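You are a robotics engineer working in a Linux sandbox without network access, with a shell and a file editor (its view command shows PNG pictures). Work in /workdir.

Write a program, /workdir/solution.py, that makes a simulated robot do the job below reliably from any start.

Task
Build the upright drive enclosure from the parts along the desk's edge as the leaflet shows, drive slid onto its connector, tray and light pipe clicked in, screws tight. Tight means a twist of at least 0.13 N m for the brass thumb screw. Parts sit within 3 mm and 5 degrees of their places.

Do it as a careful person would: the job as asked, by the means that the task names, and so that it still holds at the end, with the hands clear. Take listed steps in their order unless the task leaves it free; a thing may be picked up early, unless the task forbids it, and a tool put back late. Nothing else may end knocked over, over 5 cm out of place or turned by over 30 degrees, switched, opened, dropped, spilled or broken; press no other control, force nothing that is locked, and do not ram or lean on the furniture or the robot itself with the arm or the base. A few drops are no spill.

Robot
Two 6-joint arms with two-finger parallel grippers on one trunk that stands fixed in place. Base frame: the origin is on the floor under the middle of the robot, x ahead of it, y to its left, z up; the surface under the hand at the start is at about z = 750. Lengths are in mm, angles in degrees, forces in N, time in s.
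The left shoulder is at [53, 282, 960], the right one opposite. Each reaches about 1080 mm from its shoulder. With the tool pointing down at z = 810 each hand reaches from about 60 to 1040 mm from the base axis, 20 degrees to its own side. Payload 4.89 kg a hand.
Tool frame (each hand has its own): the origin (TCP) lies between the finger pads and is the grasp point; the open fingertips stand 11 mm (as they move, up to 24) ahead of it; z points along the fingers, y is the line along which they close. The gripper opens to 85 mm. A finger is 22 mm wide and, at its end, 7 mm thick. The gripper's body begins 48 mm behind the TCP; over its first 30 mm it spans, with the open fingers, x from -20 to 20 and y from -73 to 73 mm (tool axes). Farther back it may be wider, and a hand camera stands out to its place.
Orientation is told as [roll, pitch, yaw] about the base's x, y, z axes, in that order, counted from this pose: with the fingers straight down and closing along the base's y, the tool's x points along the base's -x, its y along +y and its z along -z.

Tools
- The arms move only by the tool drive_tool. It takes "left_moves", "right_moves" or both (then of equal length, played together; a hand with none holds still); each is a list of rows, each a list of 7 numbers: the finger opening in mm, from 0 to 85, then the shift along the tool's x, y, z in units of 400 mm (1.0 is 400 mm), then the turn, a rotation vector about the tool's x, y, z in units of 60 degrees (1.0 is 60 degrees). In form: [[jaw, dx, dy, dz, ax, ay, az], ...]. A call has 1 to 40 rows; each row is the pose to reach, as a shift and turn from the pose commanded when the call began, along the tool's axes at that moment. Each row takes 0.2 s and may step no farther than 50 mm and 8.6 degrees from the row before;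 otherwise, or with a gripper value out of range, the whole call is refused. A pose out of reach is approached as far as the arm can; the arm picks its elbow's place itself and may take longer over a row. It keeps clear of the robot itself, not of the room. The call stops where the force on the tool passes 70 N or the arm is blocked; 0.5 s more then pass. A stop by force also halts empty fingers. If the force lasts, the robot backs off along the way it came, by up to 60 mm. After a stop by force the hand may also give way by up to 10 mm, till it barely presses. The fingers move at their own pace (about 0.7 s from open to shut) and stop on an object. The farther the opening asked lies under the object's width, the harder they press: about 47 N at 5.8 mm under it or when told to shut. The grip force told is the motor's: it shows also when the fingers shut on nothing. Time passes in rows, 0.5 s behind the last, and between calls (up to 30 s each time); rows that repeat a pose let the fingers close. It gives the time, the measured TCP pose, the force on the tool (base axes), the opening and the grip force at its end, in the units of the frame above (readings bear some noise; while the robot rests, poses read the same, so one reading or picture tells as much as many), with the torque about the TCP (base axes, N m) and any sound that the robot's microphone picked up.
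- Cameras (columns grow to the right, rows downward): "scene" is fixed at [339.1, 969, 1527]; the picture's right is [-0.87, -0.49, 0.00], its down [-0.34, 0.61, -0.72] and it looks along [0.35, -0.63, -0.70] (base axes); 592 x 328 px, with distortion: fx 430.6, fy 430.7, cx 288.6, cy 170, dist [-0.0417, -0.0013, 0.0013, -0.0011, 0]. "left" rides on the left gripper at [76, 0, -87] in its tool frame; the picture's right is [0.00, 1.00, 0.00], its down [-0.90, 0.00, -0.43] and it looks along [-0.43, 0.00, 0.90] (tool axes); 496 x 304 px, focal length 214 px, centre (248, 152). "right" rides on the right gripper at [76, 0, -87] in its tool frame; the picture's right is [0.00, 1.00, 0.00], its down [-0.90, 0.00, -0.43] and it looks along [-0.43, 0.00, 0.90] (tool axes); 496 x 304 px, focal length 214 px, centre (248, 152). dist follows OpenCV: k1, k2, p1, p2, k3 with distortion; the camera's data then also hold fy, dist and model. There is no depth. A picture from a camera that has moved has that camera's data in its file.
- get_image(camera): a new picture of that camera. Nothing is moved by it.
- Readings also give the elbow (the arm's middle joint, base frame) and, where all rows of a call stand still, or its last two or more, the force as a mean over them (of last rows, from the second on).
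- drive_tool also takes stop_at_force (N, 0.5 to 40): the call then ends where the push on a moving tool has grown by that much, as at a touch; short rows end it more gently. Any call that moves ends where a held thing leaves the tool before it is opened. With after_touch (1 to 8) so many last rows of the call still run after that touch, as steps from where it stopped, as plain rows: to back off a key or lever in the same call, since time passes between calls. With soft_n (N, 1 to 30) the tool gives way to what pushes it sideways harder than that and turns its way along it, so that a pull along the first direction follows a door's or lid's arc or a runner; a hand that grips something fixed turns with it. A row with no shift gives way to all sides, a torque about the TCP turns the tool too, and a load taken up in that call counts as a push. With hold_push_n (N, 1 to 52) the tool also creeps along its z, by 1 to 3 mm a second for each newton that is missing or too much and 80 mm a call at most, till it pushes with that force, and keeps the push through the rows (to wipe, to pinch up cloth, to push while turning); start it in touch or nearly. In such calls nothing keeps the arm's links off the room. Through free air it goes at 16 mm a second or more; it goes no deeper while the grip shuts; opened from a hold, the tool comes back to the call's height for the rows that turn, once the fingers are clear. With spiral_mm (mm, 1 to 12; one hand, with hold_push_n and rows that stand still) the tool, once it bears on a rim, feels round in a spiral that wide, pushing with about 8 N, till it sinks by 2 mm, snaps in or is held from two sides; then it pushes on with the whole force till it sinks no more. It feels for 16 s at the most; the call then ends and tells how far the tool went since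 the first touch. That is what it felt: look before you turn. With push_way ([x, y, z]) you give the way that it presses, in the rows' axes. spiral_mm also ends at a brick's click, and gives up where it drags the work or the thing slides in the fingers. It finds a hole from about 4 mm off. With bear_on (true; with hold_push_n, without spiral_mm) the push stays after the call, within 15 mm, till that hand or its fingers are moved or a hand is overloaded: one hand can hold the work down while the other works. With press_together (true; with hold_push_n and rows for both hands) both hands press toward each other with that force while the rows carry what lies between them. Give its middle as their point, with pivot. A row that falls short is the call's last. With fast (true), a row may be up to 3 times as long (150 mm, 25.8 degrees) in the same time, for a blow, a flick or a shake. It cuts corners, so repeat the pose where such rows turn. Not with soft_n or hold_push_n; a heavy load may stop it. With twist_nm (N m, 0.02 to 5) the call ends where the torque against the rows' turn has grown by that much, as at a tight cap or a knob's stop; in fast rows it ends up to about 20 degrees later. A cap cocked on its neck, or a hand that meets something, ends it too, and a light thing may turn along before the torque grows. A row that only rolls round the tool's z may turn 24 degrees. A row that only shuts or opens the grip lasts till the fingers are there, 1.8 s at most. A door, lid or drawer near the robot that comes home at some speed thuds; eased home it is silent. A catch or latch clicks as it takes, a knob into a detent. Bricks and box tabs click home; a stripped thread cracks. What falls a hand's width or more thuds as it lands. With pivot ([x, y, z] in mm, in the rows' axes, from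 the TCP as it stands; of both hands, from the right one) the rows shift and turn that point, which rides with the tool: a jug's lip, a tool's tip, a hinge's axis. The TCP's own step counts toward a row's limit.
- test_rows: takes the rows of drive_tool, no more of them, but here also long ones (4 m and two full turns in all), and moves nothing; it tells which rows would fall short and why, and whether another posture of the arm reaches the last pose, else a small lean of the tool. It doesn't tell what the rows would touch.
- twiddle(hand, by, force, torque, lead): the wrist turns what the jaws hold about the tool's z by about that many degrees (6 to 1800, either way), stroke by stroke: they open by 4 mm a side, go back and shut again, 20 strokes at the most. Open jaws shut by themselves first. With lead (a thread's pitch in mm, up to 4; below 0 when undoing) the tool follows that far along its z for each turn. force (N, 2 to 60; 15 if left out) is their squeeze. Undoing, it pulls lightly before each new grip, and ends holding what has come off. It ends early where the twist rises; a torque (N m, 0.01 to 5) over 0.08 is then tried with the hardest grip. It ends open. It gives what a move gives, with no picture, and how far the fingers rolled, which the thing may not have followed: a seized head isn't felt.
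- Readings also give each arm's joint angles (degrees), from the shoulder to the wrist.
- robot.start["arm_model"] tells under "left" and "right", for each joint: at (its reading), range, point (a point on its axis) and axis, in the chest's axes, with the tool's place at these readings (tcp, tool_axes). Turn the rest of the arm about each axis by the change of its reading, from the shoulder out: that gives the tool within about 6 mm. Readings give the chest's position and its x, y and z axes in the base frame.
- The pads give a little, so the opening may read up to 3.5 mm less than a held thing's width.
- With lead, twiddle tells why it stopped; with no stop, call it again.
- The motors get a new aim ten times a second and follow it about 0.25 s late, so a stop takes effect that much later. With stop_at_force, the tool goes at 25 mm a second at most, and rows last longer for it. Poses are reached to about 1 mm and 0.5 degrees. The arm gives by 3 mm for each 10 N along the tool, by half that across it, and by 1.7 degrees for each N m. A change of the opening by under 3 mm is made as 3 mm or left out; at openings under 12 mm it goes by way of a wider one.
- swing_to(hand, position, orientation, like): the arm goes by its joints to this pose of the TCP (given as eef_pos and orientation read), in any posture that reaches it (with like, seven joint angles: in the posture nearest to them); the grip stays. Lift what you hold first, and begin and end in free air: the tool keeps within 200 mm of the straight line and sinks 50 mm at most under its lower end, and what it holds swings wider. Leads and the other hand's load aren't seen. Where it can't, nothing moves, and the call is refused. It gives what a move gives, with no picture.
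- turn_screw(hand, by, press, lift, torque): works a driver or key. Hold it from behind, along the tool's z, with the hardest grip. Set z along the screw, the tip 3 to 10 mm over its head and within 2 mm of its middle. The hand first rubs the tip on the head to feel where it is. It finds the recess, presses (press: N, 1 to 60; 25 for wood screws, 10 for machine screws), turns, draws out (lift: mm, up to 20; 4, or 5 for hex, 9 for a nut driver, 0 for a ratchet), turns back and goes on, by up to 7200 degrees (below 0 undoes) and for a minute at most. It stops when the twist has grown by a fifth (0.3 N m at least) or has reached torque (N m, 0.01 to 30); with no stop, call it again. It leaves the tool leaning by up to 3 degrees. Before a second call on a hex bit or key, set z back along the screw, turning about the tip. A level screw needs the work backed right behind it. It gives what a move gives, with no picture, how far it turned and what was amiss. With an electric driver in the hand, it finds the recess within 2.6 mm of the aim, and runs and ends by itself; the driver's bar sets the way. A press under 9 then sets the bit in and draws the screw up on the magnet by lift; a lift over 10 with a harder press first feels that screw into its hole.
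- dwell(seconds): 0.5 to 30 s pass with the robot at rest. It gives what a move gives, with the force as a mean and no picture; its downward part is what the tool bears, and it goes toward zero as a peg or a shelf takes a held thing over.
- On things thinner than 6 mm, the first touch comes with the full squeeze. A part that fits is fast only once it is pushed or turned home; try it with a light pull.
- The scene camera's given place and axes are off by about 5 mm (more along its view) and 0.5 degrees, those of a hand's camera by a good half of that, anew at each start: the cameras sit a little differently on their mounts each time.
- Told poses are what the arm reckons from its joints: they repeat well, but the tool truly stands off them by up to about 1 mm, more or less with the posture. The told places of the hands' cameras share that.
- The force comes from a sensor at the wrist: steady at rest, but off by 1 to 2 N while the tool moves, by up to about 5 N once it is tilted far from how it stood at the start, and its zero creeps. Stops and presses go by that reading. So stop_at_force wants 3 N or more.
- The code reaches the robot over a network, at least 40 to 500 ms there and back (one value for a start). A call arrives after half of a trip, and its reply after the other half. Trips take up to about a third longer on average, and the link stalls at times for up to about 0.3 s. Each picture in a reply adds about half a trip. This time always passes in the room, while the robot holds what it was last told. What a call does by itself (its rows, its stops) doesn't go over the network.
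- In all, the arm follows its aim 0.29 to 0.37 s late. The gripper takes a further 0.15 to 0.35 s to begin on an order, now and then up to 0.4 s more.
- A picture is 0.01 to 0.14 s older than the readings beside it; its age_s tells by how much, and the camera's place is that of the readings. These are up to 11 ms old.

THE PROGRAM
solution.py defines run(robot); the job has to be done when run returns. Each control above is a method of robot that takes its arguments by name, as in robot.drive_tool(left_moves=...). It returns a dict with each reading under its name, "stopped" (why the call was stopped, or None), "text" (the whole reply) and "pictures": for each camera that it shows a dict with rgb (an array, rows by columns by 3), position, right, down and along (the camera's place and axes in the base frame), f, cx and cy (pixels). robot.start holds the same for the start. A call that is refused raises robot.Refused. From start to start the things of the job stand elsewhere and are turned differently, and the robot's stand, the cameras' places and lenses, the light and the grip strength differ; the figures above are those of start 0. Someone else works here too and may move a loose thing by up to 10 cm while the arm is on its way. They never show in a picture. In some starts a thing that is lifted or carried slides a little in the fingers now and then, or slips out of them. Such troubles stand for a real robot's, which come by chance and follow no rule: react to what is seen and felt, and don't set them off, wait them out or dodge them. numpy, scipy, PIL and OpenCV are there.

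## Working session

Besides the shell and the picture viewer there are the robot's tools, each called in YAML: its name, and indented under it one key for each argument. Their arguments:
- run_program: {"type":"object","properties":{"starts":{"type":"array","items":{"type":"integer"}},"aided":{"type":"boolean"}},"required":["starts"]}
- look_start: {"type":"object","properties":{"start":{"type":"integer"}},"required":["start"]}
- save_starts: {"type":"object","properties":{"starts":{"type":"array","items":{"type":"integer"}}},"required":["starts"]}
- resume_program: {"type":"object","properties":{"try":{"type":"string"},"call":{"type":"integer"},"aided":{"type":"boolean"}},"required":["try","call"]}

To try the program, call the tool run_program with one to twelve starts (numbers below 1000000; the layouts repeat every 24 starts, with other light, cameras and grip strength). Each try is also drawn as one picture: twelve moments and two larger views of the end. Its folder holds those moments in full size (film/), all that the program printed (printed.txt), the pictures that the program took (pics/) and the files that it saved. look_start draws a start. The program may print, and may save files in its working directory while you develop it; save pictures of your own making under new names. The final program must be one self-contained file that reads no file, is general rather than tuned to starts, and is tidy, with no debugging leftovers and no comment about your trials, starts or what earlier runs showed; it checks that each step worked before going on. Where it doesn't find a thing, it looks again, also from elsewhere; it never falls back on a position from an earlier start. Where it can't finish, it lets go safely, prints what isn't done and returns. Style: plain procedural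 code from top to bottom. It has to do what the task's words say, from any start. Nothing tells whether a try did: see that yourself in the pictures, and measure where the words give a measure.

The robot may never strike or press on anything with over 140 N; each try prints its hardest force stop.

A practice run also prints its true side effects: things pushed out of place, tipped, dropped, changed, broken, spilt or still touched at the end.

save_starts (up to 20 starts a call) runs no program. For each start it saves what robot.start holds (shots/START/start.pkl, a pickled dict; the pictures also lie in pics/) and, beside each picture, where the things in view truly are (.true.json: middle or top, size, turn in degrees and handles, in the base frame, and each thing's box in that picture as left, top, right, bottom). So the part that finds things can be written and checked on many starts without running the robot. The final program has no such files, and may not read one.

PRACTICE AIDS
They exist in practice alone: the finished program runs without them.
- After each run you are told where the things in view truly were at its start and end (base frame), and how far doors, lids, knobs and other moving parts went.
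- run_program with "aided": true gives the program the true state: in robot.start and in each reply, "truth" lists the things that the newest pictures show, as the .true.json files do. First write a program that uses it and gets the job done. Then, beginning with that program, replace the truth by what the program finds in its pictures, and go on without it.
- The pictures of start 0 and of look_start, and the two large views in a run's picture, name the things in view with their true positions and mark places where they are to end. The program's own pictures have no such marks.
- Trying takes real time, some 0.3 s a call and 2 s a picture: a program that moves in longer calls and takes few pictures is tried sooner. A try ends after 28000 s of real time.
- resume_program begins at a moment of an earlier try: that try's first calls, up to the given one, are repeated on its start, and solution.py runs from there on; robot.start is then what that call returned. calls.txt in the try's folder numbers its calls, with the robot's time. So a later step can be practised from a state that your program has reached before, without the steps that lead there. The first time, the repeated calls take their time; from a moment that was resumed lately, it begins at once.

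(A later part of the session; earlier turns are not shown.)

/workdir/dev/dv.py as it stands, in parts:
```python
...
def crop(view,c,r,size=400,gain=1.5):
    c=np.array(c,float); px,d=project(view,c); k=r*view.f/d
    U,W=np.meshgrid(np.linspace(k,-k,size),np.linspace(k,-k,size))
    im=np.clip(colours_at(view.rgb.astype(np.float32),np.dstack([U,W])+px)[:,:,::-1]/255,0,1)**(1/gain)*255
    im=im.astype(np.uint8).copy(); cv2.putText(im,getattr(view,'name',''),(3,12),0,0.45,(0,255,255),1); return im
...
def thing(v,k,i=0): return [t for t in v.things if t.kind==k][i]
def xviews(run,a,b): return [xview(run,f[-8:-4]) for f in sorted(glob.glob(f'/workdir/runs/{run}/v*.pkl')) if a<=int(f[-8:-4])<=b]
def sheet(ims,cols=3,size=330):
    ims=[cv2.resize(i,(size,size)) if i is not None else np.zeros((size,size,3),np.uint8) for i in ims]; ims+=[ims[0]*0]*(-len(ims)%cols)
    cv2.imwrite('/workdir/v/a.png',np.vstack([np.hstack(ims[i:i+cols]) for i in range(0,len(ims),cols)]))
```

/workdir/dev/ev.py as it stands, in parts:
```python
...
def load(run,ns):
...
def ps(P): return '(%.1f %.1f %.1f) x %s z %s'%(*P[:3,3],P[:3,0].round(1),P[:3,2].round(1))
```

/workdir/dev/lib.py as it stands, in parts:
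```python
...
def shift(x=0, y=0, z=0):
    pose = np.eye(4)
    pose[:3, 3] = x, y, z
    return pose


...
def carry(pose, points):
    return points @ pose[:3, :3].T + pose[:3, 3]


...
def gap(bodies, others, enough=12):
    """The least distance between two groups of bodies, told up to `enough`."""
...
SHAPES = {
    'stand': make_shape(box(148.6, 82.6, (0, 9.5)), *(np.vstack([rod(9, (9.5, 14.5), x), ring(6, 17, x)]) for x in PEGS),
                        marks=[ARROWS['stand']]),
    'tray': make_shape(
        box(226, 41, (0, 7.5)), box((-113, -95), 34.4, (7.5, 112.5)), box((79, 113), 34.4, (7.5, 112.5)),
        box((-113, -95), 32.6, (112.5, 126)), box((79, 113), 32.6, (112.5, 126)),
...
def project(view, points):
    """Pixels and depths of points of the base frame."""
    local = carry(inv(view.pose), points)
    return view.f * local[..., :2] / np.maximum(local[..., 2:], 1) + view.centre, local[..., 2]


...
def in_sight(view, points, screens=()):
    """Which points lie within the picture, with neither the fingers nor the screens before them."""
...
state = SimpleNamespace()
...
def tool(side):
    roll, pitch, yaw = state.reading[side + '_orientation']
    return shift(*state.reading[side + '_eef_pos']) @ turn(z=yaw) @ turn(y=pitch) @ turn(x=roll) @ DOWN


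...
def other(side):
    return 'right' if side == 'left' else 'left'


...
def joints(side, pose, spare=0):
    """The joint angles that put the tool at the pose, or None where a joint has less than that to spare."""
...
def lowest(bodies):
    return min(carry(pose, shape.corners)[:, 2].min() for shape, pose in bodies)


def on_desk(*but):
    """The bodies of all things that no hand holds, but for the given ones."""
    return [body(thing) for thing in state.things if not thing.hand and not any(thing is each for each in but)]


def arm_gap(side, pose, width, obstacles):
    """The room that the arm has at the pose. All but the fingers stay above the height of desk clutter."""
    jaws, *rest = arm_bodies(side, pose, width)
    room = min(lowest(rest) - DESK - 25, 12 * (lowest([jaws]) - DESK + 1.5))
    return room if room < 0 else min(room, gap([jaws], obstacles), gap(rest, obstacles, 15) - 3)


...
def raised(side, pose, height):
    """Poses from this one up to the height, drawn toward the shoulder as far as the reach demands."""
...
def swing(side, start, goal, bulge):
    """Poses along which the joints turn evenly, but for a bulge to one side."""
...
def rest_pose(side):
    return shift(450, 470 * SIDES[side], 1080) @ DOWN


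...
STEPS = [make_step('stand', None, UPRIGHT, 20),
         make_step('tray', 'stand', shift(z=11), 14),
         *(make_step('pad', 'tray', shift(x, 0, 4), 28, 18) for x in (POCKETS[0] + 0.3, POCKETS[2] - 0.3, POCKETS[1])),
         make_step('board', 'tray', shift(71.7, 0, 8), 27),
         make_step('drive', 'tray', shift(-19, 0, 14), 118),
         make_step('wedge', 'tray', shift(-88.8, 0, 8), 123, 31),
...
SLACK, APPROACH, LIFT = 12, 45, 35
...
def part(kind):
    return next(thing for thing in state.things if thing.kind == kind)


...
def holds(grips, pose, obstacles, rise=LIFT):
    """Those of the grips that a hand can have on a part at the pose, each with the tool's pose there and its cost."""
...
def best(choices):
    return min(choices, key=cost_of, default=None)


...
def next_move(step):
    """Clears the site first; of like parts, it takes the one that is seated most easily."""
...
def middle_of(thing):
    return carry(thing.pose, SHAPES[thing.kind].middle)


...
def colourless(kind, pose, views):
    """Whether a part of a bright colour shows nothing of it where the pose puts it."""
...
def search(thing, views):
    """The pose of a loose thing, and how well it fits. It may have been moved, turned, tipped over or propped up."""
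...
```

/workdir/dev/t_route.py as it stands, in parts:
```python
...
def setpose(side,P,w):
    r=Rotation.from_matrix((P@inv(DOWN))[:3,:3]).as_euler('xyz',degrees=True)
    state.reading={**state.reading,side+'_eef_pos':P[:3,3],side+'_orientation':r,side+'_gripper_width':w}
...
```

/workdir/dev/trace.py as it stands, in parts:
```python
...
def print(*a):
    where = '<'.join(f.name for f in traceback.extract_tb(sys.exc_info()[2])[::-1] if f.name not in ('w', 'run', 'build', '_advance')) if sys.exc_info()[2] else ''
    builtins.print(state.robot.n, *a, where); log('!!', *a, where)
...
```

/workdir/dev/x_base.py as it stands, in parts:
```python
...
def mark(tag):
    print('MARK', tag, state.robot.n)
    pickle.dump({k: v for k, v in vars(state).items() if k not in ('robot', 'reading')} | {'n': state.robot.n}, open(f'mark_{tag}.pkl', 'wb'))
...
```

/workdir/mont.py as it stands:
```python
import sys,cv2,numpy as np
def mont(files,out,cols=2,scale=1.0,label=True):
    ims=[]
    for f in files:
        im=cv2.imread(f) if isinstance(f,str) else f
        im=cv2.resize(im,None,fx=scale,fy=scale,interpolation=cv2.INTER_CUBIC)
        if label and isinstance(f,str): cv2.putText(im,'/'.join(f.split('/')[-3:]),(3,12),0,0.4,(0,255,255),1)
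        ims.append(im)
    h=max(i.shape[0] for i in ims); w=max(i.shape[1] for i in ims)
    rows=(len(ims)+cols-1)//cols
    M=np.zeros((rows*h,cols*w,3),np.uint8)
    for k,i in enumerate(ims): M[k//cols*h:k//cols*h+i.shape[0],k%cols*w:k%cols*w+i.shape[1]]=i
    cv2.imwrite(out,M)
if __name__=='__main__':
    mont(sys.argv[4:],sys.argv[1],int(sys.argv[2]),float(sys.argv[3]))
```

```bash
cd /workdir && dev/lg 046_start84 490 740 'track|!!|MOVE|misfit [a-z]+ |inhand|sink|STOCK' | cut -c1-250
```

```text
492 . fit_in>sink>feel r 37 [814.0 47.7 915.2] [0.1 -15.0 89.0] F [-0.1 0.3 -0.3] w 24.0
499 track tray 0.56 moved [-0. 0.2 -0. 0.1 0. -0. ] (812.8 -35.1 759.9 yaw -90.8 up [-0.1 0. ]) TRUE-mid [0.3 0.2 0.1] yaw -91 tilt 0
499 misfit wedge [ 0.3 0.5 -0.1 0.2 -0.1 0.1] ['.77' '.73'] [ 0.3 0.5 -0.1 0.2 -0.1 0.1] 0.77 TRUE-mid [ 1.1 -0.6 -0. ] yaw 91 tilt 0
499 MOVE rail : rail (898.8 129.3 754.1 yaw 91.0 up [ 0. -0.]) left z [ 0. 0. -1.] at [-0. 0. 27.5] 
507 track drive 0.66 moved [ 0.6 0.1 -0.1 0.2 0. 0.1] (813.0 -26.2 773.9 yaw -90.6 up [-0.1 0.2]) TRUE-mid [0.2 0.3 0.3] yaw -1 tilt 90
512 track rail 0.76 moved [ 0.2 0.1 -0.3 -0. -0. 0. ] (898.7 129.5 753.8 yaw 91.0 up [ 0. -0.]) TRUE-mid [0.3 0.5 0.2] yaw -89 tilt 0
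528 !! Setback: something has slipped from the left hand. drive<travel<fit_in<advance<advance<<genexpr>
566 STOCK 624 sleeve [871. 269. 752.] leaflet [783. 541. 750.] rail [860. 44. 754.] parts holder [ 688. -295. 750.] drive holder [702. 160. 750.] rail holder [752. -60. 750.] screw [ 701. -1
574 track rail 0.84 moved [-20.3 9.1 -2.3 0.1 -0.2 179.8] (869.1 64.4 751.7 yaw 90.2 up [0. 0.]) TRUE-mid [-0.1 0.6 2.3] yaw -90 tilt 0
580 track rail 0.86 moved [ 0.1 0.2 0.4 0. 0. -0. ] (869.0 64.5 752.1 yaw 90.2 up [-0. 0.]) TRUE-mid [0. 0.5 1.9] yaw -90 tilt 0
580 MOVE rail : rail (869.0 64.5 752.1 yaw 90.2 up [-0. 0.]) left z [-0.3 0. -1. ] at [31.8 0. 29.5] 
585 track drive 0.62 moved [ 0.2 0.3 -0.3 0.1 -0.1 0. ] (813.1 -26.5 773.7 yaw -90.7 up [0. 0.2]) TRUE-mid [0.1 0.4 0.5] yaw -1 tilt 90
589 track rail 0.76 moved [ 0.2 0.1 1.3 0. -0. -0.1] (868.9 64.7 753.4 yaw 90.1 up [0. 0.]) TRUE-mid [0.1 0.3 0.6] yaw -90 tilt 0
590 !! Setback: something has slipped from the left hand. drive<travel<grasp<pick_up<advance<advance<<genexpr>
627 STOCK 624 sleeve [871. 269. 752.] leaflet [783. 541. 750.] rail [869. 65. 753.] parts holder [ 688. -295. 750.] drive holder [702. 160. 750.] rail holder [752. -60. 750.] screw [ 701. -1
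627 MOVE rail : rail (868.9 64.7 753.4 yaw 90.1 up [0. 0.]) left z [-0.3 0. -1. ] at [31.8 0. 29.5] 
635 track drive 0.72 moved [-0.8 0.3 -0. 0.1 0.1 -0.1] (813.5 -22.6 773.9 yaw -90.5 up [0.2 0.1]) TRUE-mid [-0.4 0.5 0.3] yaw 0 tilt 90
640 track rail 0.85 moved [-0.1 -0. -0.3 0. -0. 0.1] (869.0 64.7 753.1 yaw 90.2 up [0. 0.]) TRUE-mid [0. 0.3 0.9] yaw -90 tilt 0
650 inhand rail [-0.2 -0.7 0. -0. 0. -0.1] 0.87 [-0.1 -0.1 0.2 0. 0. -0. ] 0.84 moved [ 0. 0. 0. -0. -0. 0.] TRUE-mid [-0.1 0.8 1.3] yaw -91 tilt 1
651 . <genexpr>>fit_in>sink_pins l 1 [820.2 7.9 915.1] [-0.1 -15.3 -90.5] F [0.1 0.2 -0.5] w 12.0
652 . fit_in>sink_pins>feel l 10 [820.3 7.7 908.6] [0.0 -15.2 -90.5] F [-0.1 -0.5 1.3] w 12.0 stop 9: force
653 . <genexpr>>fit_in>sink_pins l 1 [820.3 7.9 914.4] [0.1 -15.2 -90.5] F [-0.1 -0.2 -0.5] w 12.0
654 . sink_pins>line_up>settle l 2 [820.1 15.3 914.0] [0.1 -15.2 -90.5] F [0.4 0.2 -0.8] w 12.0
655 . sink_pins>line_up>settle l 1 [820.0 15.2 915.0] [0.1 -15.2 -90.5] F [0.5 -0.2 -0.4] w 12.0
656 . sink_pins>line_up>settle l 1 [820.6 15.7 914.0] [0.1 -15.2 -90.5] F [-0.3 0.2 -0.7] w 12.0
657 . sink_pins>line_up>settle l 1 [820.5 15.5 914.2] [0.1 -15.2 -90.5] F [0.0 0.1 -0.7] w 12.0
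658 . sink_pins>line_up>settle l 1 [819.7 15.0 915.3] [0.1 -15.2 -90.5] F [0.5 -0.3 -1.1] w 12.0
659 . sink_pins>line_up>settle l 1 [820.5 16.0 913.9] [0.1 -15.2 -90.5] F [0.0 -0.1 -0.6] w 12.0
660 . sink_pins>line_up>settle l 1 [820.2 15.2 914.7] [0.1 -15.2 -90.5] F [-0.3 0.0 -0.8] w 12.0
661 . sink_pins>sink>feel l 6 [820.3 14.9 904.8] [0.1 -15.2 -90.5] F [0.0 0.1 0.7] w 12.0 stop 6: force
668 track drive 0.60 moved [ 0.2 0.1 0.3 -0. 0.1 0.1] (813.5 -22.8 774.2 yaw -90.4 up [0.1 0. ]) TRUE-mid [-0.4 0.8 0. ] yaw 0 tilt 90
668 misfit rail [ 0.2 -0.3 -0.4 0. 0. -0.2] ['.88' '.88'] [ 0.2 -0.3 -0.4 0. 0. -0.2] 0.88 TRUE-mid [-0.1 -0. 0.2] yaw -91 tilt 0
668 MOVE sleeve : sleeve (871.3 268.7 751.8 yaw -177.4 up [-0.1 4.3]) left z [-0.6 0. -0.8] at [ 82. 0. 114.4] -> (828.0 -320.0 750.0 yaw 120.0 up [0. 0.])
672 track sleeve 0.71 moved [ 0.1 0.1 0.3 0. -0.1 -0.1] (871.2 268.6 752.1 yaw -177.5 up [0. 4.3]) TRUE-mid [-0. -0.1 0. ] yaw -177 tilt 4
689 inhand sleeve [ 0.1 0. 3.8 0. -2.9 -0. ] 0.50 [ 0.4 -0. 0.2 -0. 3.2 -0. ] 0.58 moved [ 0. 0. 0. -0. 0. 0.] TRUE-mid [-0.2 0.2 0. ] yaw 120 tilt 0
693 MOVE sleeve : sleeve (828.0 -320.0 750.0 yaw 120.0 up [-0. 0.]) right z [ 0. 0. -1.] at [ -0. 0. 120.6] 
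701 track tray 0.61 moved [-0.9 -0.2 -0.1 -0.1 0. 0. ] (813.2 -31.4 760.1 yaw -90.4 up [ 0. -0.]) TRUE-mid [-0.3 -0.6 -0.1] yaw -90 tilt 0
706 track sleeve 0.81 moved [ 0.6 -0.9 -0.1 -0.2 0.1 0.3] (828.5 -319.1 749.9 yaw 120.3 up [-0.1 -0.2]) TRUE-mid [-0.3 0.1 0.1] yaw 120 tilt 0
723 inhand sleeve [ 0.4 -0.1 6.9 0. -1.8 -0.1] 0.71 [ 0.5 -0. 1.8 0. 3.6 -0.1] 0.71 moved [-0. 0. 0. -0. -0. 0.] TRUE-mid [-0.2 -0.1 0.5] yaw -90 tilt 0
726 . fit_in>sink>feel r 40 [813.6 -32.7 991.6] [0.1 -1.0 89.5] F [0.2 -0.2 -1.6] w 40.4 stop 12: force
727 inhand sleeve [ 0.4 -0.1 6.9 0. -1.9 -0. ] 0.67 [ 0.6 -0. 1.9 0. 3.5 -0.1] 0.69 moved [-0. 0. 0. 0. 0. -0.] TRUE-mid [ 0.5 -0.4 -0.2] yaw -91 tilt 1
728 . fit_in>sink>press r 8 hold=10 spir=3 [814.7 -37.0 977.5] [-0.3 -9.2 90.3] F [0.4 -0.8 -1.1] w 40.4 the right tool went since the first touch: [0.9 -4.4 -13.7] stop 8: it sank and bears
729 . fit_in>sink>press r 8 hold=1 [814.7 -36.9 977.6] [-0.3 -9.1 90.3] F [0.6 0.2 -2.1] w 40.4
730 . fit_in>sink>feel r 39 [814.7 -37.2 977.3] [-0.4 -9.3 90.3] F [0.0 0.2 -1.5] w 40.4 stop 4: force
731 . fit_in>sink>press r 8 hold=10 spir=3 [813.7 -37.5 974.1] [-0.8 -10.0 91.7] F [0.5 -1.3 5.1] w 40.4 the right tool went since the first touch: [-1.0 0.0 -3.0]
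732 . fit_in>sink>press r 8 hold=1 [813.6 -37.0 976.2] [-0.5 -8.9 91.7] F [1.5 0.2 -2.9] w 40.4
733 . fit_in>sink>feel r 38 [813.9 -37.1 975.8] [-0.5 -9.3 91.8] F [0.3 0.2 -0.4] w 40.4 stop 4: force
734 . fit_in>sink>press r 8 hold=10 spir=3 [814.5 -42.7 964.4] [-1.2 -15.1 91.8] F [1.1 -0.9 -0.8] w 40.4 the right tool went since the first touch: [1.7 -5.0 -10.3] stop 8: it sank and bear
735 . fit_in>sink>press r 8 hold=1 [814.6 -42.4 964.9] [-1.2 -15.0 91.7] F [0.4 -0.1 -2.0] w 40.4
736 . fit_in>sink>feel r 35 [814.6 -42.8 964.4] [-1.2 -15.3 91.7] F [0.4 -0.5 -1.7] w 40.4 stop 4: force
737 . fit_in>sink>press r 8 hold=10 spir=3 [816.1 -49.0 956.9] [-1.2 -19.7 92.4] F [0.7 -0.2 -0.6] w 40.4 the right tool went since the first touch: [1.4 -6.0 -7.1] stop 8: it sank and bears
738 . fit_in>sink>press r 8 hold=1 [816.1 -48.7 957.3] [-1.2 -19.5 92.4] F [0.4 0.2 -2.4] w 40.4
738 !! Setback: the sleeve does not go in. sink<fit_in<advance<advance<<genexpr>
```

```bash
cd /workdir && dev/lg 046_start84 740 1070 '!!|sink>|inhand sleeve|track tray' | cut -c1-200 | awk 'NR<=60' | grep -v "hold=1 " | head -44; dev/lg 046_start84 586 592 | cut -c1-200; sed -n 60,120p dev/dv.py | grep -A12 "def sheet\|def crop\|def xview"
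```

```text
743 inhand sleeve [ 0.2 -0.1 6.8 0. -1.6 -0. ] 0.69 [ 0.5 -0. 1.8 0. 3.7 -0.1] 0.73 moved [-8.9 -0.1 0.3 -0.1 5.3 0. ] APPLIED TRUE-mid [-0.5 -0.9 0.7] yaw 90 tilt 5
789 track tray 0.58 moved [-0.2 0.1 -0.3 0. -0.1 -0. ] (816.5 -32.4 760.0 yaw -87.4 up [ 0.1 -0. ]) TRUE-mid [ 0.5 0.3 -0. ] yaw -87 tilt 0
806 inhand sleeve [ 0.3 -0.1 6.9 0. -1.7 -0.1] 0.74 [ 0.4 0. 1.8 -0. 3.8 -0.1] 0.73 moved [ 0. 0. -0. 0. 0. 0.] TRUE-mid [-0.1 -0.1 -0.3] yaw -88 tilt 1
816 . fit_in>sink>feel r 40 [817.7 -31.9 992.2] [0.4 -0.4 92.6] F [0.5 0.2 -1.8] w 40.4 stop 11: force
817 inhand sleeve [ 0.2 -0.1 6.9 0. -1.7 -0.1] 0.71 [ 0.4 -0. 1.8 0. 3.7 -0.1] 0.71 moved [ 0. 0. 0. 0. -0. 0.] TRUE-mid [ 0.7 -0.4 0.5] yaw -87 tilt 0
818 . fit_in>sink>press r 8 hold=10 spir=3 [818.3 -37.2 979.8] [-0.5 -7.1 93.5] F [0.6 0.5 -1.1] w 40.4 the right tool went since the first touch: [1.0 -4.8 -11.8] stop 8: it sank and bears 
820 . fit_in>sink>feel r 39 [818.4 -37.2 979.7] [-0.5 -7.1 93.5] F [-0.5 -0.4 0.1] w 40.4 stop 4: force
821 . fit_in>sink>press r 8 hold=10 spir=3 [817.8 -38.1 971.9] [-1.1 -7.2 95.8] F [2.5 -2.9 4.4] w 40.4 the right tool went since the first touch: [-0.3 -0.3 -7.1]
823 . fit_in>sink>feel r 37 [818.2 -37.3 972.7] [-1.0 -6.8 96.0] F [1.7 -2.3 0.2] w 40.4 stop 4: force
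824 . fit_in>sink>press r 8 hold=10 spir=3 [818.0 -40.7 967.1] [-1.3 -9.7 95.8] F [1.2 -1.8 -0.6] w 40.4 the right tool went since the first touch: [0.3 -3.8 -5.6] stop 8: it sank and bears 
826 . fit_in>sink>feel r 35 [818.7 -41.2 966.6] [-1.3 -10.0 95.6] F [0.9 -0.3 -1.8] w 40.4 stop 4: force
827 . fit_in>sink>press r 8 hold=10 spir=3 [820.1 -47.3 960.5] [-1.1 -10.4 94.5] F [0.4 -0.7 -1.2] w 40.4 the right tool went since the first touch: [1.3 -6.0 -5.9] stop 8: it sank and bears
828 !! Setback: the sleeve does not go in. sink<fit_in<advance<advance<<genexpr>
833 inhand sleeve [-0.2 -0.1 6.6 0. -1.4 -0. ] 0.60 [-0.1 -0. 2. 0. 3.6 -0. ] 0.69 moved [-20.5 0.3 2.1 0.2 11.2 0.1] APPLIED TRUE-mid [0.7 0.8 0.7] yaw 90 tilt 11
878 track tray 0.61 moved [-0.7 0.3 0.2 0.1 0. 0. ] (819.8 -32.2 760.2 yaw -84.9 up [0. 0.1]) TRUE-mid [ 0.3 0.2 -0.2] yaw -85 tilt 0
897 !! Setback: something has slipped from the right hand. drive<travel<fit_in<advance<advance<<genexpr>
948 track tray 0.61 moved [-0.7 0.3 0.1 0. 0. 0. ] (819.7 -32.2 760.1 yaw -84.9 up [0. 0.1]) TRUE-mid [ 0.4 0.2 -0.1] yaw -85 tilt 0
962 inhand sleeve [ 0.2 -0.1 6.8 0. -1.6 -0.1] 0.69 [ 0.5 -0. 1.7 0. 3.8 -0.1] 0.70 moved [ 0. 0. -0. 0. -0. 0.] TRUE-mid [-0.2 -0.5 0.4] yaw -85 tilt 0
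967 . fit_in>sink>feel r 40 [820.2 -32.2 991.9] [-0.1 -0.5 95.1] F [1.1 0.4 -0.7] w 40.4 stop 12: force
968 inhand sleeve [ 0.4 -0.1 6.8 0. -1.7 -0. ] 0.69 [ 0.5 -0. 1.7 0. 3.8 -0.1] 0.70 moved [0. 0. 0. 0. 0. 0.] TRUE-mid [-0.3 -0.3 0.2] yaw -85 tilt 0
969 . fit_in>sink>press r 8 hold=10 spir=3 [819.7 -35.6 978.1] [0.2 -4.0 92.5] F [0.4 -0.4 -0.7] w 40.4 the right tool went since the first touch: [-0.1 -3.3 -13.4] stop 8: it sank and bears
971 . fit_in>sink>feel r 38 [819.9 -35.9 977.7] [0.1 -4.3 92.6] F [0.7 0.2 -1.9] w 40.4 stop 4: force
972 . fit_in>sink>press r 8 hold=10 spir=3 [818.6 -44.6 968.0] [-0.9 -10.2 93.2] F [0.4 0.0 -0.7] w 40.4 the right tool went since the first touch: [-0.8 -8.8 -9.6] stop 8: it sank and bears
974 . fit_in>sink>feel r 35 [818.6 -45.1 967.5] [-0.9 -10.5 93.2] F [0.0 0.7 -2.0] w 40.4 stop 4: force
975 . fit_in>sink>press r 8 hold=10 spir=3 [818.7 -53.6 956.5] [-0.9 -17.0 93.3] F [1.4 0.1 -2.0] w 40.4 the right tool went since the first touch: [-0.5 -8.5 -10.7] stop 8: it sank and bear
977 . fit_in>sink>feel r 32 [819.2 -53.9 955.9] [-0.9 -17.3 93.2] F [0.3 0.3 -2.0] w 40.4 stop 4: force
978 . fit_in>sink>press r 8 hold=10 spir=3 [819.8 -59.3 948.3] [-0.9 -21.1 93.2] F [0.7 0.3 -1.9] w 40.4 the right tool went since the first touch: [0.7 -5.1 -6.9] stop 8: it sank and bears 
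979 !! Setback: the sleeve does not go in. sink<fit_in<advance<advance<<genexpr>
984 inhand sleeve [ 0.3 -0.1 6.9 0. -1.8 -0. ] 0.73 [ 0.8 -0. 1.9 0. 3.5 -0. ] 0.76 moved [-10.7 -0.4 -1.8 -0.2 6.3 -0. ] APPLIED TRUE-mid [-0.4 -0.8 0.9] yaw 90 tilt 6
1027 track tray 0.62 moved [-0.2 0.5 0.1 -0.1 -0. -0. ] (819.2 -32.6 760.3 yaw -86.4 up [-0. 0.1]) TRUE-mid [-0.2 -0.3 -0.3] yaw -86 tilt 0
1041 inhand sleeve [ 0.2 -0.1 6.9 0. -1.7 -0. ] 0.72 [ 0.5 -0. 1.8 0. 3.8 -0.1] 0.72 moved [ 0. -0. 0. -0. 0. -0.] TRUE-mid [-0.2 -0.5 0.2] yaw -86 tilt 0
1050 . fit_in>sink>feel r 40 [819.3 -33.2 991.6] [-0.1 -0.7 93.5] F [1.3 0.8 -1.8] w 40.4 stop 12: force
1051 inhand sleeve [ 0.3 -0.1 7. 0. -1.8 -0. ] 0.69 [ 0.4 -0. 1.9 0. 3.6 -0.1] 0.69 moved [ 0. -0. 0. 0. 0. 0.] TRUE-mid [-0.3 0.2 0.2] yaw -86 tilt 1
1052 . fit_in>sink>press r 8 hold=10 spir=3 [820.3 -37.0 979.5] [-1.1 -6.4 96.0] F [1.6 0.3 -0.7] w 40.4 the right tool went since the first touch: [0.8 -3.4 -11.5] stop 8: it sank and bears
1054 . fit_in>sink>feel r 39 [820.7 -36.7 979.7] [-0.9 -6.3 96.0] F [0.0 -0.5 -0.2] w 40.4 stop 4: force
1055 . fit_in>sink>press r 8 hold=10 spir=3 [820.3 -43.4 972.0] [-1.5 -11.2 96.0] F [0.7 -0.1 -1.6] w 40.4 the right tool went since the first touch: [-0.4 -6.2 -7.2] stop 8: it sank and bea
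1057 . fit_in>sink>feel r 37 [820.5 -43.6 971.6] [-1.5 -11.5 95.9] F [0.7 0.2 -0.5] w 40.4 stop 4: force
1058 . fit_in>sink>press r 8 hold=10 spir=3 [824.9 -46.0 966.5] [-0.8 -14.1 97.3] F [-3.8 -4.8 4.6] w 40.4 the right tool went since the first touch: [4.4 -2.4 -4.8]
1060 . fit_in>sink>feel r 35 [824.5 -45.3 967.4] [-0.9 -13.8 97.4] F [-1.1 -1.2 -0.3] w 40.4 stop 3: force
1061 . fit_in>sink>press r 8 hold=10 spir=3 [825.2 -52.4 960.7] [-1.4 -16.3 98.5] F [2.0 0.3 -0.8] w 40.4 the right tool went since the first touch: [0.6 -7.2 -6.8] stop 8: it sank and bears
1062 !! Setback: the sleeve does not go in. sink<fit_in<advance<advance<<genexpr>
1067 inhand sleeve [-0.5 -0.1 6.9 0. -1.9 -0. ] 0.71 [ 0.1 -0. 2. 0. 3.4 -0.1] 0.74 moved [-9.6 0. 0.4 -0. 5.4 -0. ] APPLIED TRUE-mid [0.5 0.2 0.3] yaw 90 tilt 5
586 . pick_up>inspect>travel l 32 [868.8 64.6 863.0] [0.1 0.3 -179.9] F [0.7 0.3 0.7] w 85.2
588 . pick_up>inspect>travel l 28 [800.1 94.7 891.9] [29.4 3.1 -119.0] F [-0.5 0.6 -0.6] w 85.2
589 track rail 0.76 moved [ 0.2 0.1 1.3 0. -0. -0.1] (868.9 64.7 753.4 yaw 90.1 up [0. 0.]) TRUE-mid [0.1 0.3 0.6] yaw -90 tilt 0
590 . pick_up>grasp>travel l 10 [851.1 98.2 901.0] [20.6 -8.7 -108.1] F [0.1 1.2 0.1] w 24.0 stop 10: the held thing left the tool
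590 !! Setback: something has slipped from the left hand. drive<travel<grasp<pick_up<advance<advance<<genexpr>
591 . free_hands>let_go>set_jaws l 4 [850.6 98.0 901.4] [20.4 -8.5 -108.1] F [-0.5 0.6 0.4] w 36.0
592 . _run_code>free_hands>let_go l 6 [837.8 108.4 943.8] [20.4 -8.5 -108.1] F [-0.1 0.9 -0.6] w 36.0
def crop(view,c,r,size=400,gain=1.5):
    c=np.array(c,float); px,d=project(view,c); k=r*view.f/d
    U,W=np.meshgrid(np.linspace(k,-k,size),np.linspace(k,-k,size))
    im=np.clip(colours_at(view.rgb.astype(np.float32),np.dstack([U,W])+px)[:,:,::-1]/255,0,1)**(1/gain)*255
    im=im.astype(np.uint8).copy(); cv2.putText(im,getattr(view,'name',''),(3,12),0,0.45,(0,255,255),1); return im
def xview(run,n):
    f=sorted(glob.glob(f'/workdir/runs/{run}/v{n}*.pkl'))[0]; v=SimpleNamespace(**pickle.load(open(f,'rb'))); v.hand=hand_bodies(v.tool,v.w)[:1]
    v.things=[SimpleNamespace(**t) for t in v.things]; return v
def thing(v,k,i=0): return [t for t in v.things if t.kind==k][i]
def xviews(run,a,b): return [xview(run,f[-8:-4]) for f in sorted(glob.glob(f'/workdir/runs/{run}/v*.pkl')) if a<=int(f[-8:-4])<=b]
def sheet(ims,cols=3,size=330):
    ims=[cv2.resize(i,(size,size)) if i is not None else np.zeros((size,size,3),np.uint8) for i in ims]; ims+=[ims[0]*0]*(-len(ims)%cols)
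    cv2.imwrite('/workdir/v/a.png',np.vstack([np.hstack(ims[i:i+cols]) for i in range(0,len(ims),cols)]))
```

```bash
cd /workdir && ls runs/046_start84/v0{69,70,72,78,94}*.pkl | xargs -n1 basename | tr '\n' ' '; cat > /tmp/a.py <<'E'
from dv import *
V=xviews('046_start84',660,730)
ims=[]
for v in V:
    t=thing(v,'tray'); c=carry(t.pose,np.array([-95,0,105.]))
    px,d=project(v,c)
    if in_sight(v,c[None])[0] and d<330: ims.append(crop(v,c,45)); print(v.name,d)
sheet(ims[:6],3,420)
E
dev/py /tmp/a.py
```

```text
v0699.pkl v0701.pkl v0704.pkl v0706.pkl v0709.pkl v0723.pkl v0727.pkl v0780.pkl v0782.pkl v0784.pkl v0787.pkl v0789.pkl v0941.pkl v0943.pkl v0946.pkl v0948.pkl 0666 169.6355599789218
0668 143.6694547628656
0699 232.25615553122452
0701 151.67911497313526
0723 283.1095064011846
0727 259.5123480349989
```

View /workdir/v/a.png

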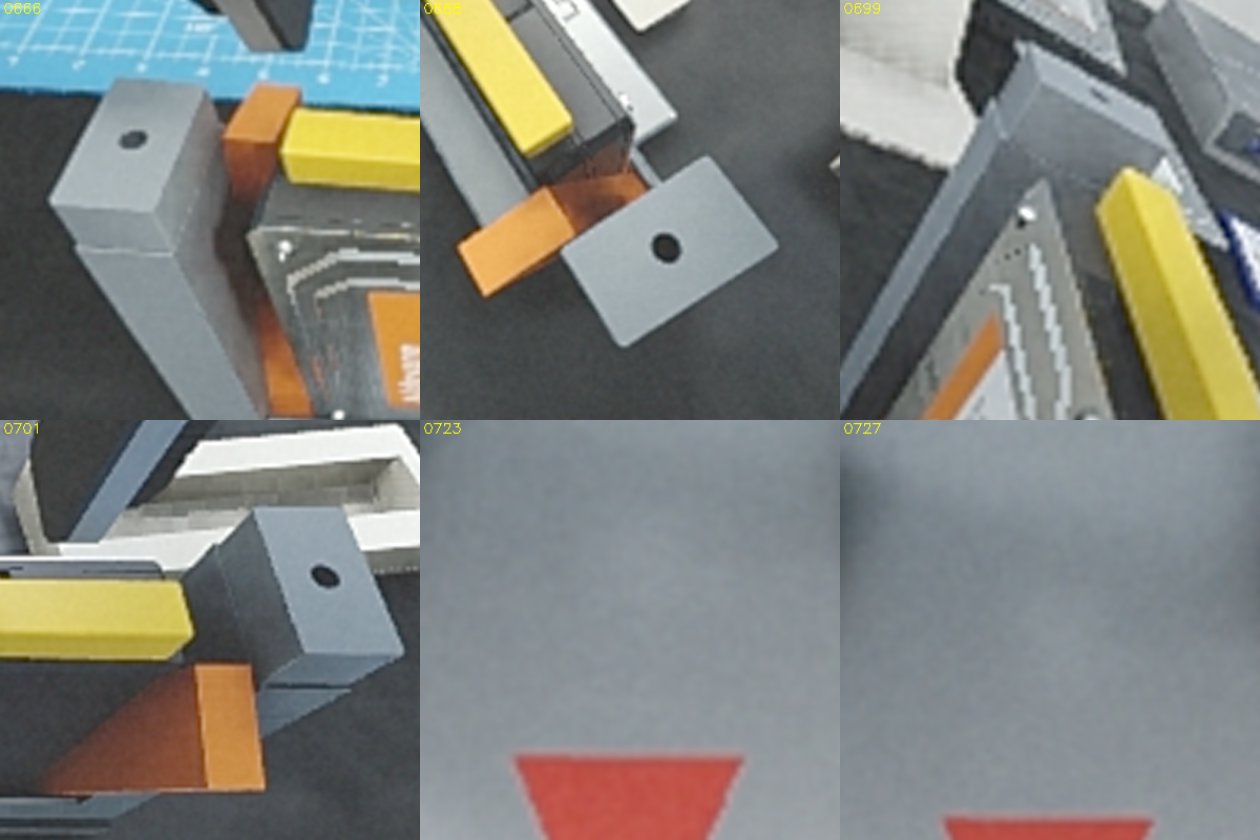

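```bash
cd /workdir && cat > /tmp/a.py <<'E'
import sys; sys.argv=['x','none','x']
from t_route import *
from ev import xviews
for v in xviews('046_start84',495,800):
    T=[t for t in v.truth if t['name']=='locking wedge' and 'size' in t]
    if T and v.name in('0499','0507','0574','0585','0589','0635','0668','0789'): print(v.name,T[0]['centre'],T[0]['tilt'])
mark('046_start90',41); step=STEPS[state.finished]; state.spare=6
t,h=next_move(step); state.spare=3; side=h.side
at=best(holds([h],t.pose,on_desk(t))).at; setpose(side,shift(z=LIFT)@at,h.width); setpose(other(side),rest_pose(other(side)),85)
t.hand=side; t.in_hand=inv(h.pose); state.jaws[side]=0
goal=shift(z=25)@h.at; start=tool(side)
print(joints(side,start),joints(side,goal),goal[:3,3])
ob=on_desk()
for lv in (55,100,145,170,230):
    up,down=raised(side,start,start[2,3]+lv-35),raised(side,goal,goal[2,3]+lv-25)
    print(lv,up[-1][:3,3],down[-1][:3,3])
    print('  ',[(int(gap([(SHAPES[t.kind],p@t.in_hand)],ob)),int(arm_gap(side,p,40,ob))) for p in up+swing(side,up[-1],down[-1],0)[::3]+down[::-1]])
E
dev/py /tmp/a.py; dev/lg 046_start92 470 740 'track rail|!!|MOVE|STOCK|sweep>' | cut -c1-230 | sed 's/STOCK.*rail \[/STOCK rail [/' | cut -c1-190;  dev/lg 046_start85 33 130 'track|!!|MOVE|SITE' | cut -c1-200
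```

```text
0499 [815.0, 53.0, 820.0] 0
0507 [815.0, 53.0, 820.0] 0
0574 [815.0, 53.0, 820.0] 0
0585 [815.0, 53.0, 820.0] 0
0589 [815.0, 53.0, 820.0] 0
0635 [825.0, 57.0, 821.0] 15
0668 [825.0, 57.0, 821.0] 15
0789 [823.0, 58.0, 821.0] 14
[  7.43  49.83  65.8  113.3   97.73 -73.32] [ 19.42  63.5   40.63 107.93  82.75 117.01] [831.59  26.51 820.99]
55 [ 808.81 -220.08  840.95] [831.59  26.51 850.99]
   [(12, 12), (12, 12), (12, 12), (12, 12), (3, 12), (5, 12), (12, 12), (12, 12), (12, 12), (12, 12), (12, 12), (12, 12), (12, 12), (4, 12), (4, 12), (4, 12)]
100 [ 808.81 -220.08  885.95] [831.59  26.51 895.99]
   [(12, 12), (12, 12), (12, 12), (12, 12), (12, 12), (12, 12), (3, 12), (8, 12), (12, 12), (12, 12), (12, 12), (12, 12), (12, 12), (12, 12), (12, 12), (3, 12), (4, 12), (4, 12), (4, 12)]
145 [ 808.81 -220.08  930.95] [831.59  26.51 940.99]
   [(12, 12), (12, 12), (12, 12), (12, 12), (12, 12), (12, 12), (12, 12), (12, 12), (12, 12), (12, 12), (12, 12), (12, 12), (12, 12), (12, 12), (12, 12), (12, 12), (12, 12), (12, 12), (12, 12), (11, 12), (3, 12), (4, 12), (4, 12), (4, 12)]
170 [ 808.81 -220.08  955.95] [831.59  26.51 965.99]
   [(12, 12), (12, 12), (12, 12), (12, 12), (12, 12), (12, 12), (12, 12), (12, 12), (12, 12), (12, 12), (12, 12), (12, 12), (12, 12), (12, 12), (12, 12), (12, 12), (12, 12), (12, 12), (12, 12), (12, 12), (12, 12), (12, 12), (3, 12), (4, 12), (4, 12), (4, 12)]
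230 [ 808.81 -220.08 1015.95] [ 827.26   24.01 1025.99]
   [(12, 12), (12, 12), (12, 12), (12, 12), (12, 12), (12, 12), (12, 12), (12, 12), (12, 12), (12, 12), (12, 12), (12, 12), (12, 12), (12, 12), (12, 12), (12, 12), (12, 12), (12, 12), (12, 12), (12, 12), (12, 12), (12, 12), (12, 12), (12, 12), (12, 12), (12, 12), (6, 12), (4, 12), (4, 12), (4, 12), (4, 12)]
478 !! Setback: something has slipped from the left hand. drive<travel<fit_in<advance<advance<<genexpr>
516 STOCK rail [724. -14. 754.] parts holder [ 706. -220. 750.] drive holder [718. 175. 750.] rail holder [722. -15. 750.] screw [ 765. -
523 track rail 0.70 moved [-0. -0. 0. 0. 0. 0.] (724.5 -13.8 754.0 yaw -97.2 up [0. 0.1]) TRUE-mid [23.5 -3.2 5. ] yaw -86 tilt 145
523 MOVE rail : rail (724.5 -13.8 754.0 yaw -97.2 up [0. 0.1]) right z [-0.2 -0.1 -1. ] at [27.2 1. 25.6] -> (664.0 0.0 754.0 yaw 90.0 up [0. 0.])
530 track rail 0.81 moved [-0.8 30.4 1.2 89.6 8.3 8.2] (754.7 -16.8 755.3 yaw -86.7 up [-0. 90.]) TRUE-mid [-3.7 -0. 6.7] yaw -86 tilt 145
534 track rail 0.76 moved [ 0. -0. 0. 0. -0. -0.] (754.7 -16.8 755.3 yaw -86.7 up [-0. 90.]) TRUE-mid [-3.7 -0. 6.7] yaw -86 tilt 145
534 !! Setback: the rail is not where it was. track<track<inspect<pick_up<advance<advance<<genexpr>
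568 STOCK 624 sleeve [897. 223. 752.] leaflet [794. 559. 750.] parts holder [ 706. -220. 750.] drive holder [718. 175. 750.] rail holder [722. -15. 750.] screw [ 765. -125. 760.] screw [ 658
575 track rail 0.55 moved [ 0. 0. 0. -0. 0. 0.] (777.9 52.6 817.3 yaw -162.6 up [-90. -0.]) TRUE-mid [-32.9 -70.1 -55.3] yaw -86 tilt 145
575 MOVE rail : tray (799.1 1.9 760.4 yaw -79.6 up [0. 0.1]) right z [ 0. 0. -1.] at [100. 0. 130.4] -> (817.1 1.9 760.4 yaw -79.6 up [0. 0.1])
605 MOVE rail : tray (805.1 0.5 760.4 yaw -76.2 up [-0. 0.1]) right z [ 0. 0. -1.] at [100. 0. 130.4] -> (823.1 0.5 760.4 yaw -76.2 up [-0. 0.1])
623 MOVE rail : tray (810.8 -1.1 760.4 yaw -73.5 up [0. 0.1]) right z [ 0. 0. -1.] at [100. 0. 130.4] -> (828.8 -1.1 760.4 yaw -73.5 up [0. 0.1])
641 MOVE rail : rail (777.9 52.6 817.3 yaw -162.6 up [-90. -0.]) right z [0.7 0.1 0.7] at [-73.6 -1.7 -11.5] -> (812.0 -429.0 812.0 yaw -90.0 up [-90. 0.])
647 track rail 0.92 moved [ 57.6 -64.4 -40.4 74.9 65.5 74.9] (748.1 -17.3 759.7 yaw 91.3 up [-0. -0.]) TRUE-mid [-0.1 0.3 0.3] yaw -89 tilt 180
652 track rail 0.77 moved [-0. 0.1 -0.2 -0. -0.1 -0. ] (748.2 -17.4 760.0 yaw 91.4 up [-0.1 -0. ]) TRUE-mid [-0.2 0.4 0. ] yaw -89 tilt 180
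652 !! Setback: the rail offers no hold. plan_sweep<any_plan<next_move<advance<advance<<genexpr>
686 STOCK 624 sleeve [897. 223. 752.] leaflet [794. 559. 750.] parts holder [ 706. -220. 750.] drive holder [718. 175. 750.] rail holder [722. -15. 750.] screw [ 765. -125. 760.] screw [ 658
691 track rail 0.85 moved [ 0.3 -0. 9.9 180. -0. 0. ] (748.2 -17.4 759.1 yaw 91.4 up [0. 0.]) TRUE-mid [-0.2 0.4 0.9] yaw -89 tilt 180
691 !! Setback: the rail offers no hold. plan_sweep<any_plan<next_move<advance<advance<<genexpr>
725 STOCK 624 sleeve [897. 223. 752.] leaflet [794. 559. 750.] parts holder [ 706. -220. 750.] drive holder [718. 175. 750.] rail holder [722. -15. 750.] screw [ 765. -125. 760.] screw [ 658
729 track rail 0.70 moved [ -75.2 -129.8 -39.1 1.3 -126.7 126.7] (748.0 -18.1 760.4 yaw 91.3 up [-0. 0.]) TRUE-mid [-0. 1.1 -0.4] yaw -89 tilt 180
734 track rail 0.80 moved [ 0.6 0.2 0.3 0. -0. -0.1] (748.2 -17.5 760.1 yaw 91.4 up [-0. 0.]) TRUE-mid [-0.2 0.5 -0.1] yaw -89 tilt 180
734 !! Setback: the rail offers no hold. plan_sweep<any_plan<next_move<advance<advance<<genexpr>
736 !! Not fitted: rail sleeve screw screw pipe. 
33 SITE (844.0 -52.0 750.0 yaw -70.0 up [0. 0.])
33 MOVE stand : pad (852.6 -142.1 749.3 yaw 74.0 up [ 0. -0.]) right z [ 0. 0. -1.] at [-0. 0. 30.1] -> (800.0 -216.0 750.0 yaw 0.0 up [0. 0.])
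37 track pad 0.82 moved [ 0.3 0.1 1.2 -0. 0. 179.6] (852.7 -141.7 750.5 yaw -106.4 up [-0. 0.]) TRUE-mid [-1.7 -0.3 -0.5] yaw 164 tilt 0
61 MOVE stand : stand (897.9 -36.5 750.5 yaw 17.3 up [1.4 0.1]) right z [ 0. 0. -1.] at [-10.5 -0. 29.6] 
66 track stand 0.62 moved [ 0.8 -0.3 1.8 0.1 0. -0.1] (898.7 -36.6 752.3 yaw 17.2 up [1.4 0.2]) TRUE-mid [-1.5 0.7 -0.8] yaw 17 tilt 1
88 track stand 0.72 moved [ 0.1 1.5 -0. 0. 0.1 -0.8] (845.5 -51.6 750.0 yaw -70.8 up [-0.1 0. ]) TRUE-mid [-1.5 0.6 -0.5] yaw -71 tilt 0
88 !! Setback: the tray offers no hold. plan_sweep<any_plan<next_move<advance<advance<<genexpr>
126 track pad 0.76 moved [-1.3 -2.9 0.8 -0.7 1.5 0.7] (798.7 -218.9 750.8 yaw 0.7 up [-1.5 -0.7]) TRUE-mid [-0.8 -0.2 -0.8] yaw -179 tilt 0
130 track tray 0.63 moved [ 0.4 -0.4 0.7 0. 0.1 0. ] (863.9 -253.3 752.4 yaw -174.6 up [-0.9 0.1]) TRUE-mid [-0.9 0.3 -0.4] yaw -174 tilt 1
```

```bash
cd /workdir && cat > dev/top.py <<'E'
def topview(things,hi=(),c=(800,0),r=300,size=700,extra=()):
    import numpy as np,cv2
    from lib import SHAPES,carry
    im=np.full((size,size,3),255,np.uint8); K=size/2/r
    def px(p): return (np.c_[c[1]+r-p[:,1],c[0]+r-p[:,0]]*K).astype(np.int32)
    for sh,P,col in [(SHAPES[u.kind],u.pose,(0,0,255) if u.kind in hi else (0,0,0)) for u in things]+[(s,p,(255,0,0)) for s,p in extra]:
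        for s in sh.solids: cv2.polylines(im,[cv2.convexHull(px(carry(P,s)))],True,col,1)
    return im
E
cat > /tmp/a.py <<'E'
from ev import *
from top import topview
V=load('046_start92',[532,534]); t=part('rail')
P,m=search(t,V); print(ps(P),m,lowest([(SHAPES['rail'],P)]),colourless('rail',P,V))
ims=[crop(v,middle_of(t),70) for v in xviews('046_start92',524,534)]
W=xviews('046_start92',650,652); ims+=[crop(W[-1],(748,-17,755),90),topview(W[-1].things,['rail'],(780,0),200,420)]
sheet(ims[-6:],3,420)
E
dev/py /tmp/a.py
```

```text
(730.4 -11.7 752.0) x [-0.1  1.   0. ] z [1.  0.1 0.1] 0.5960123169768545 744.7569447357064 True
```

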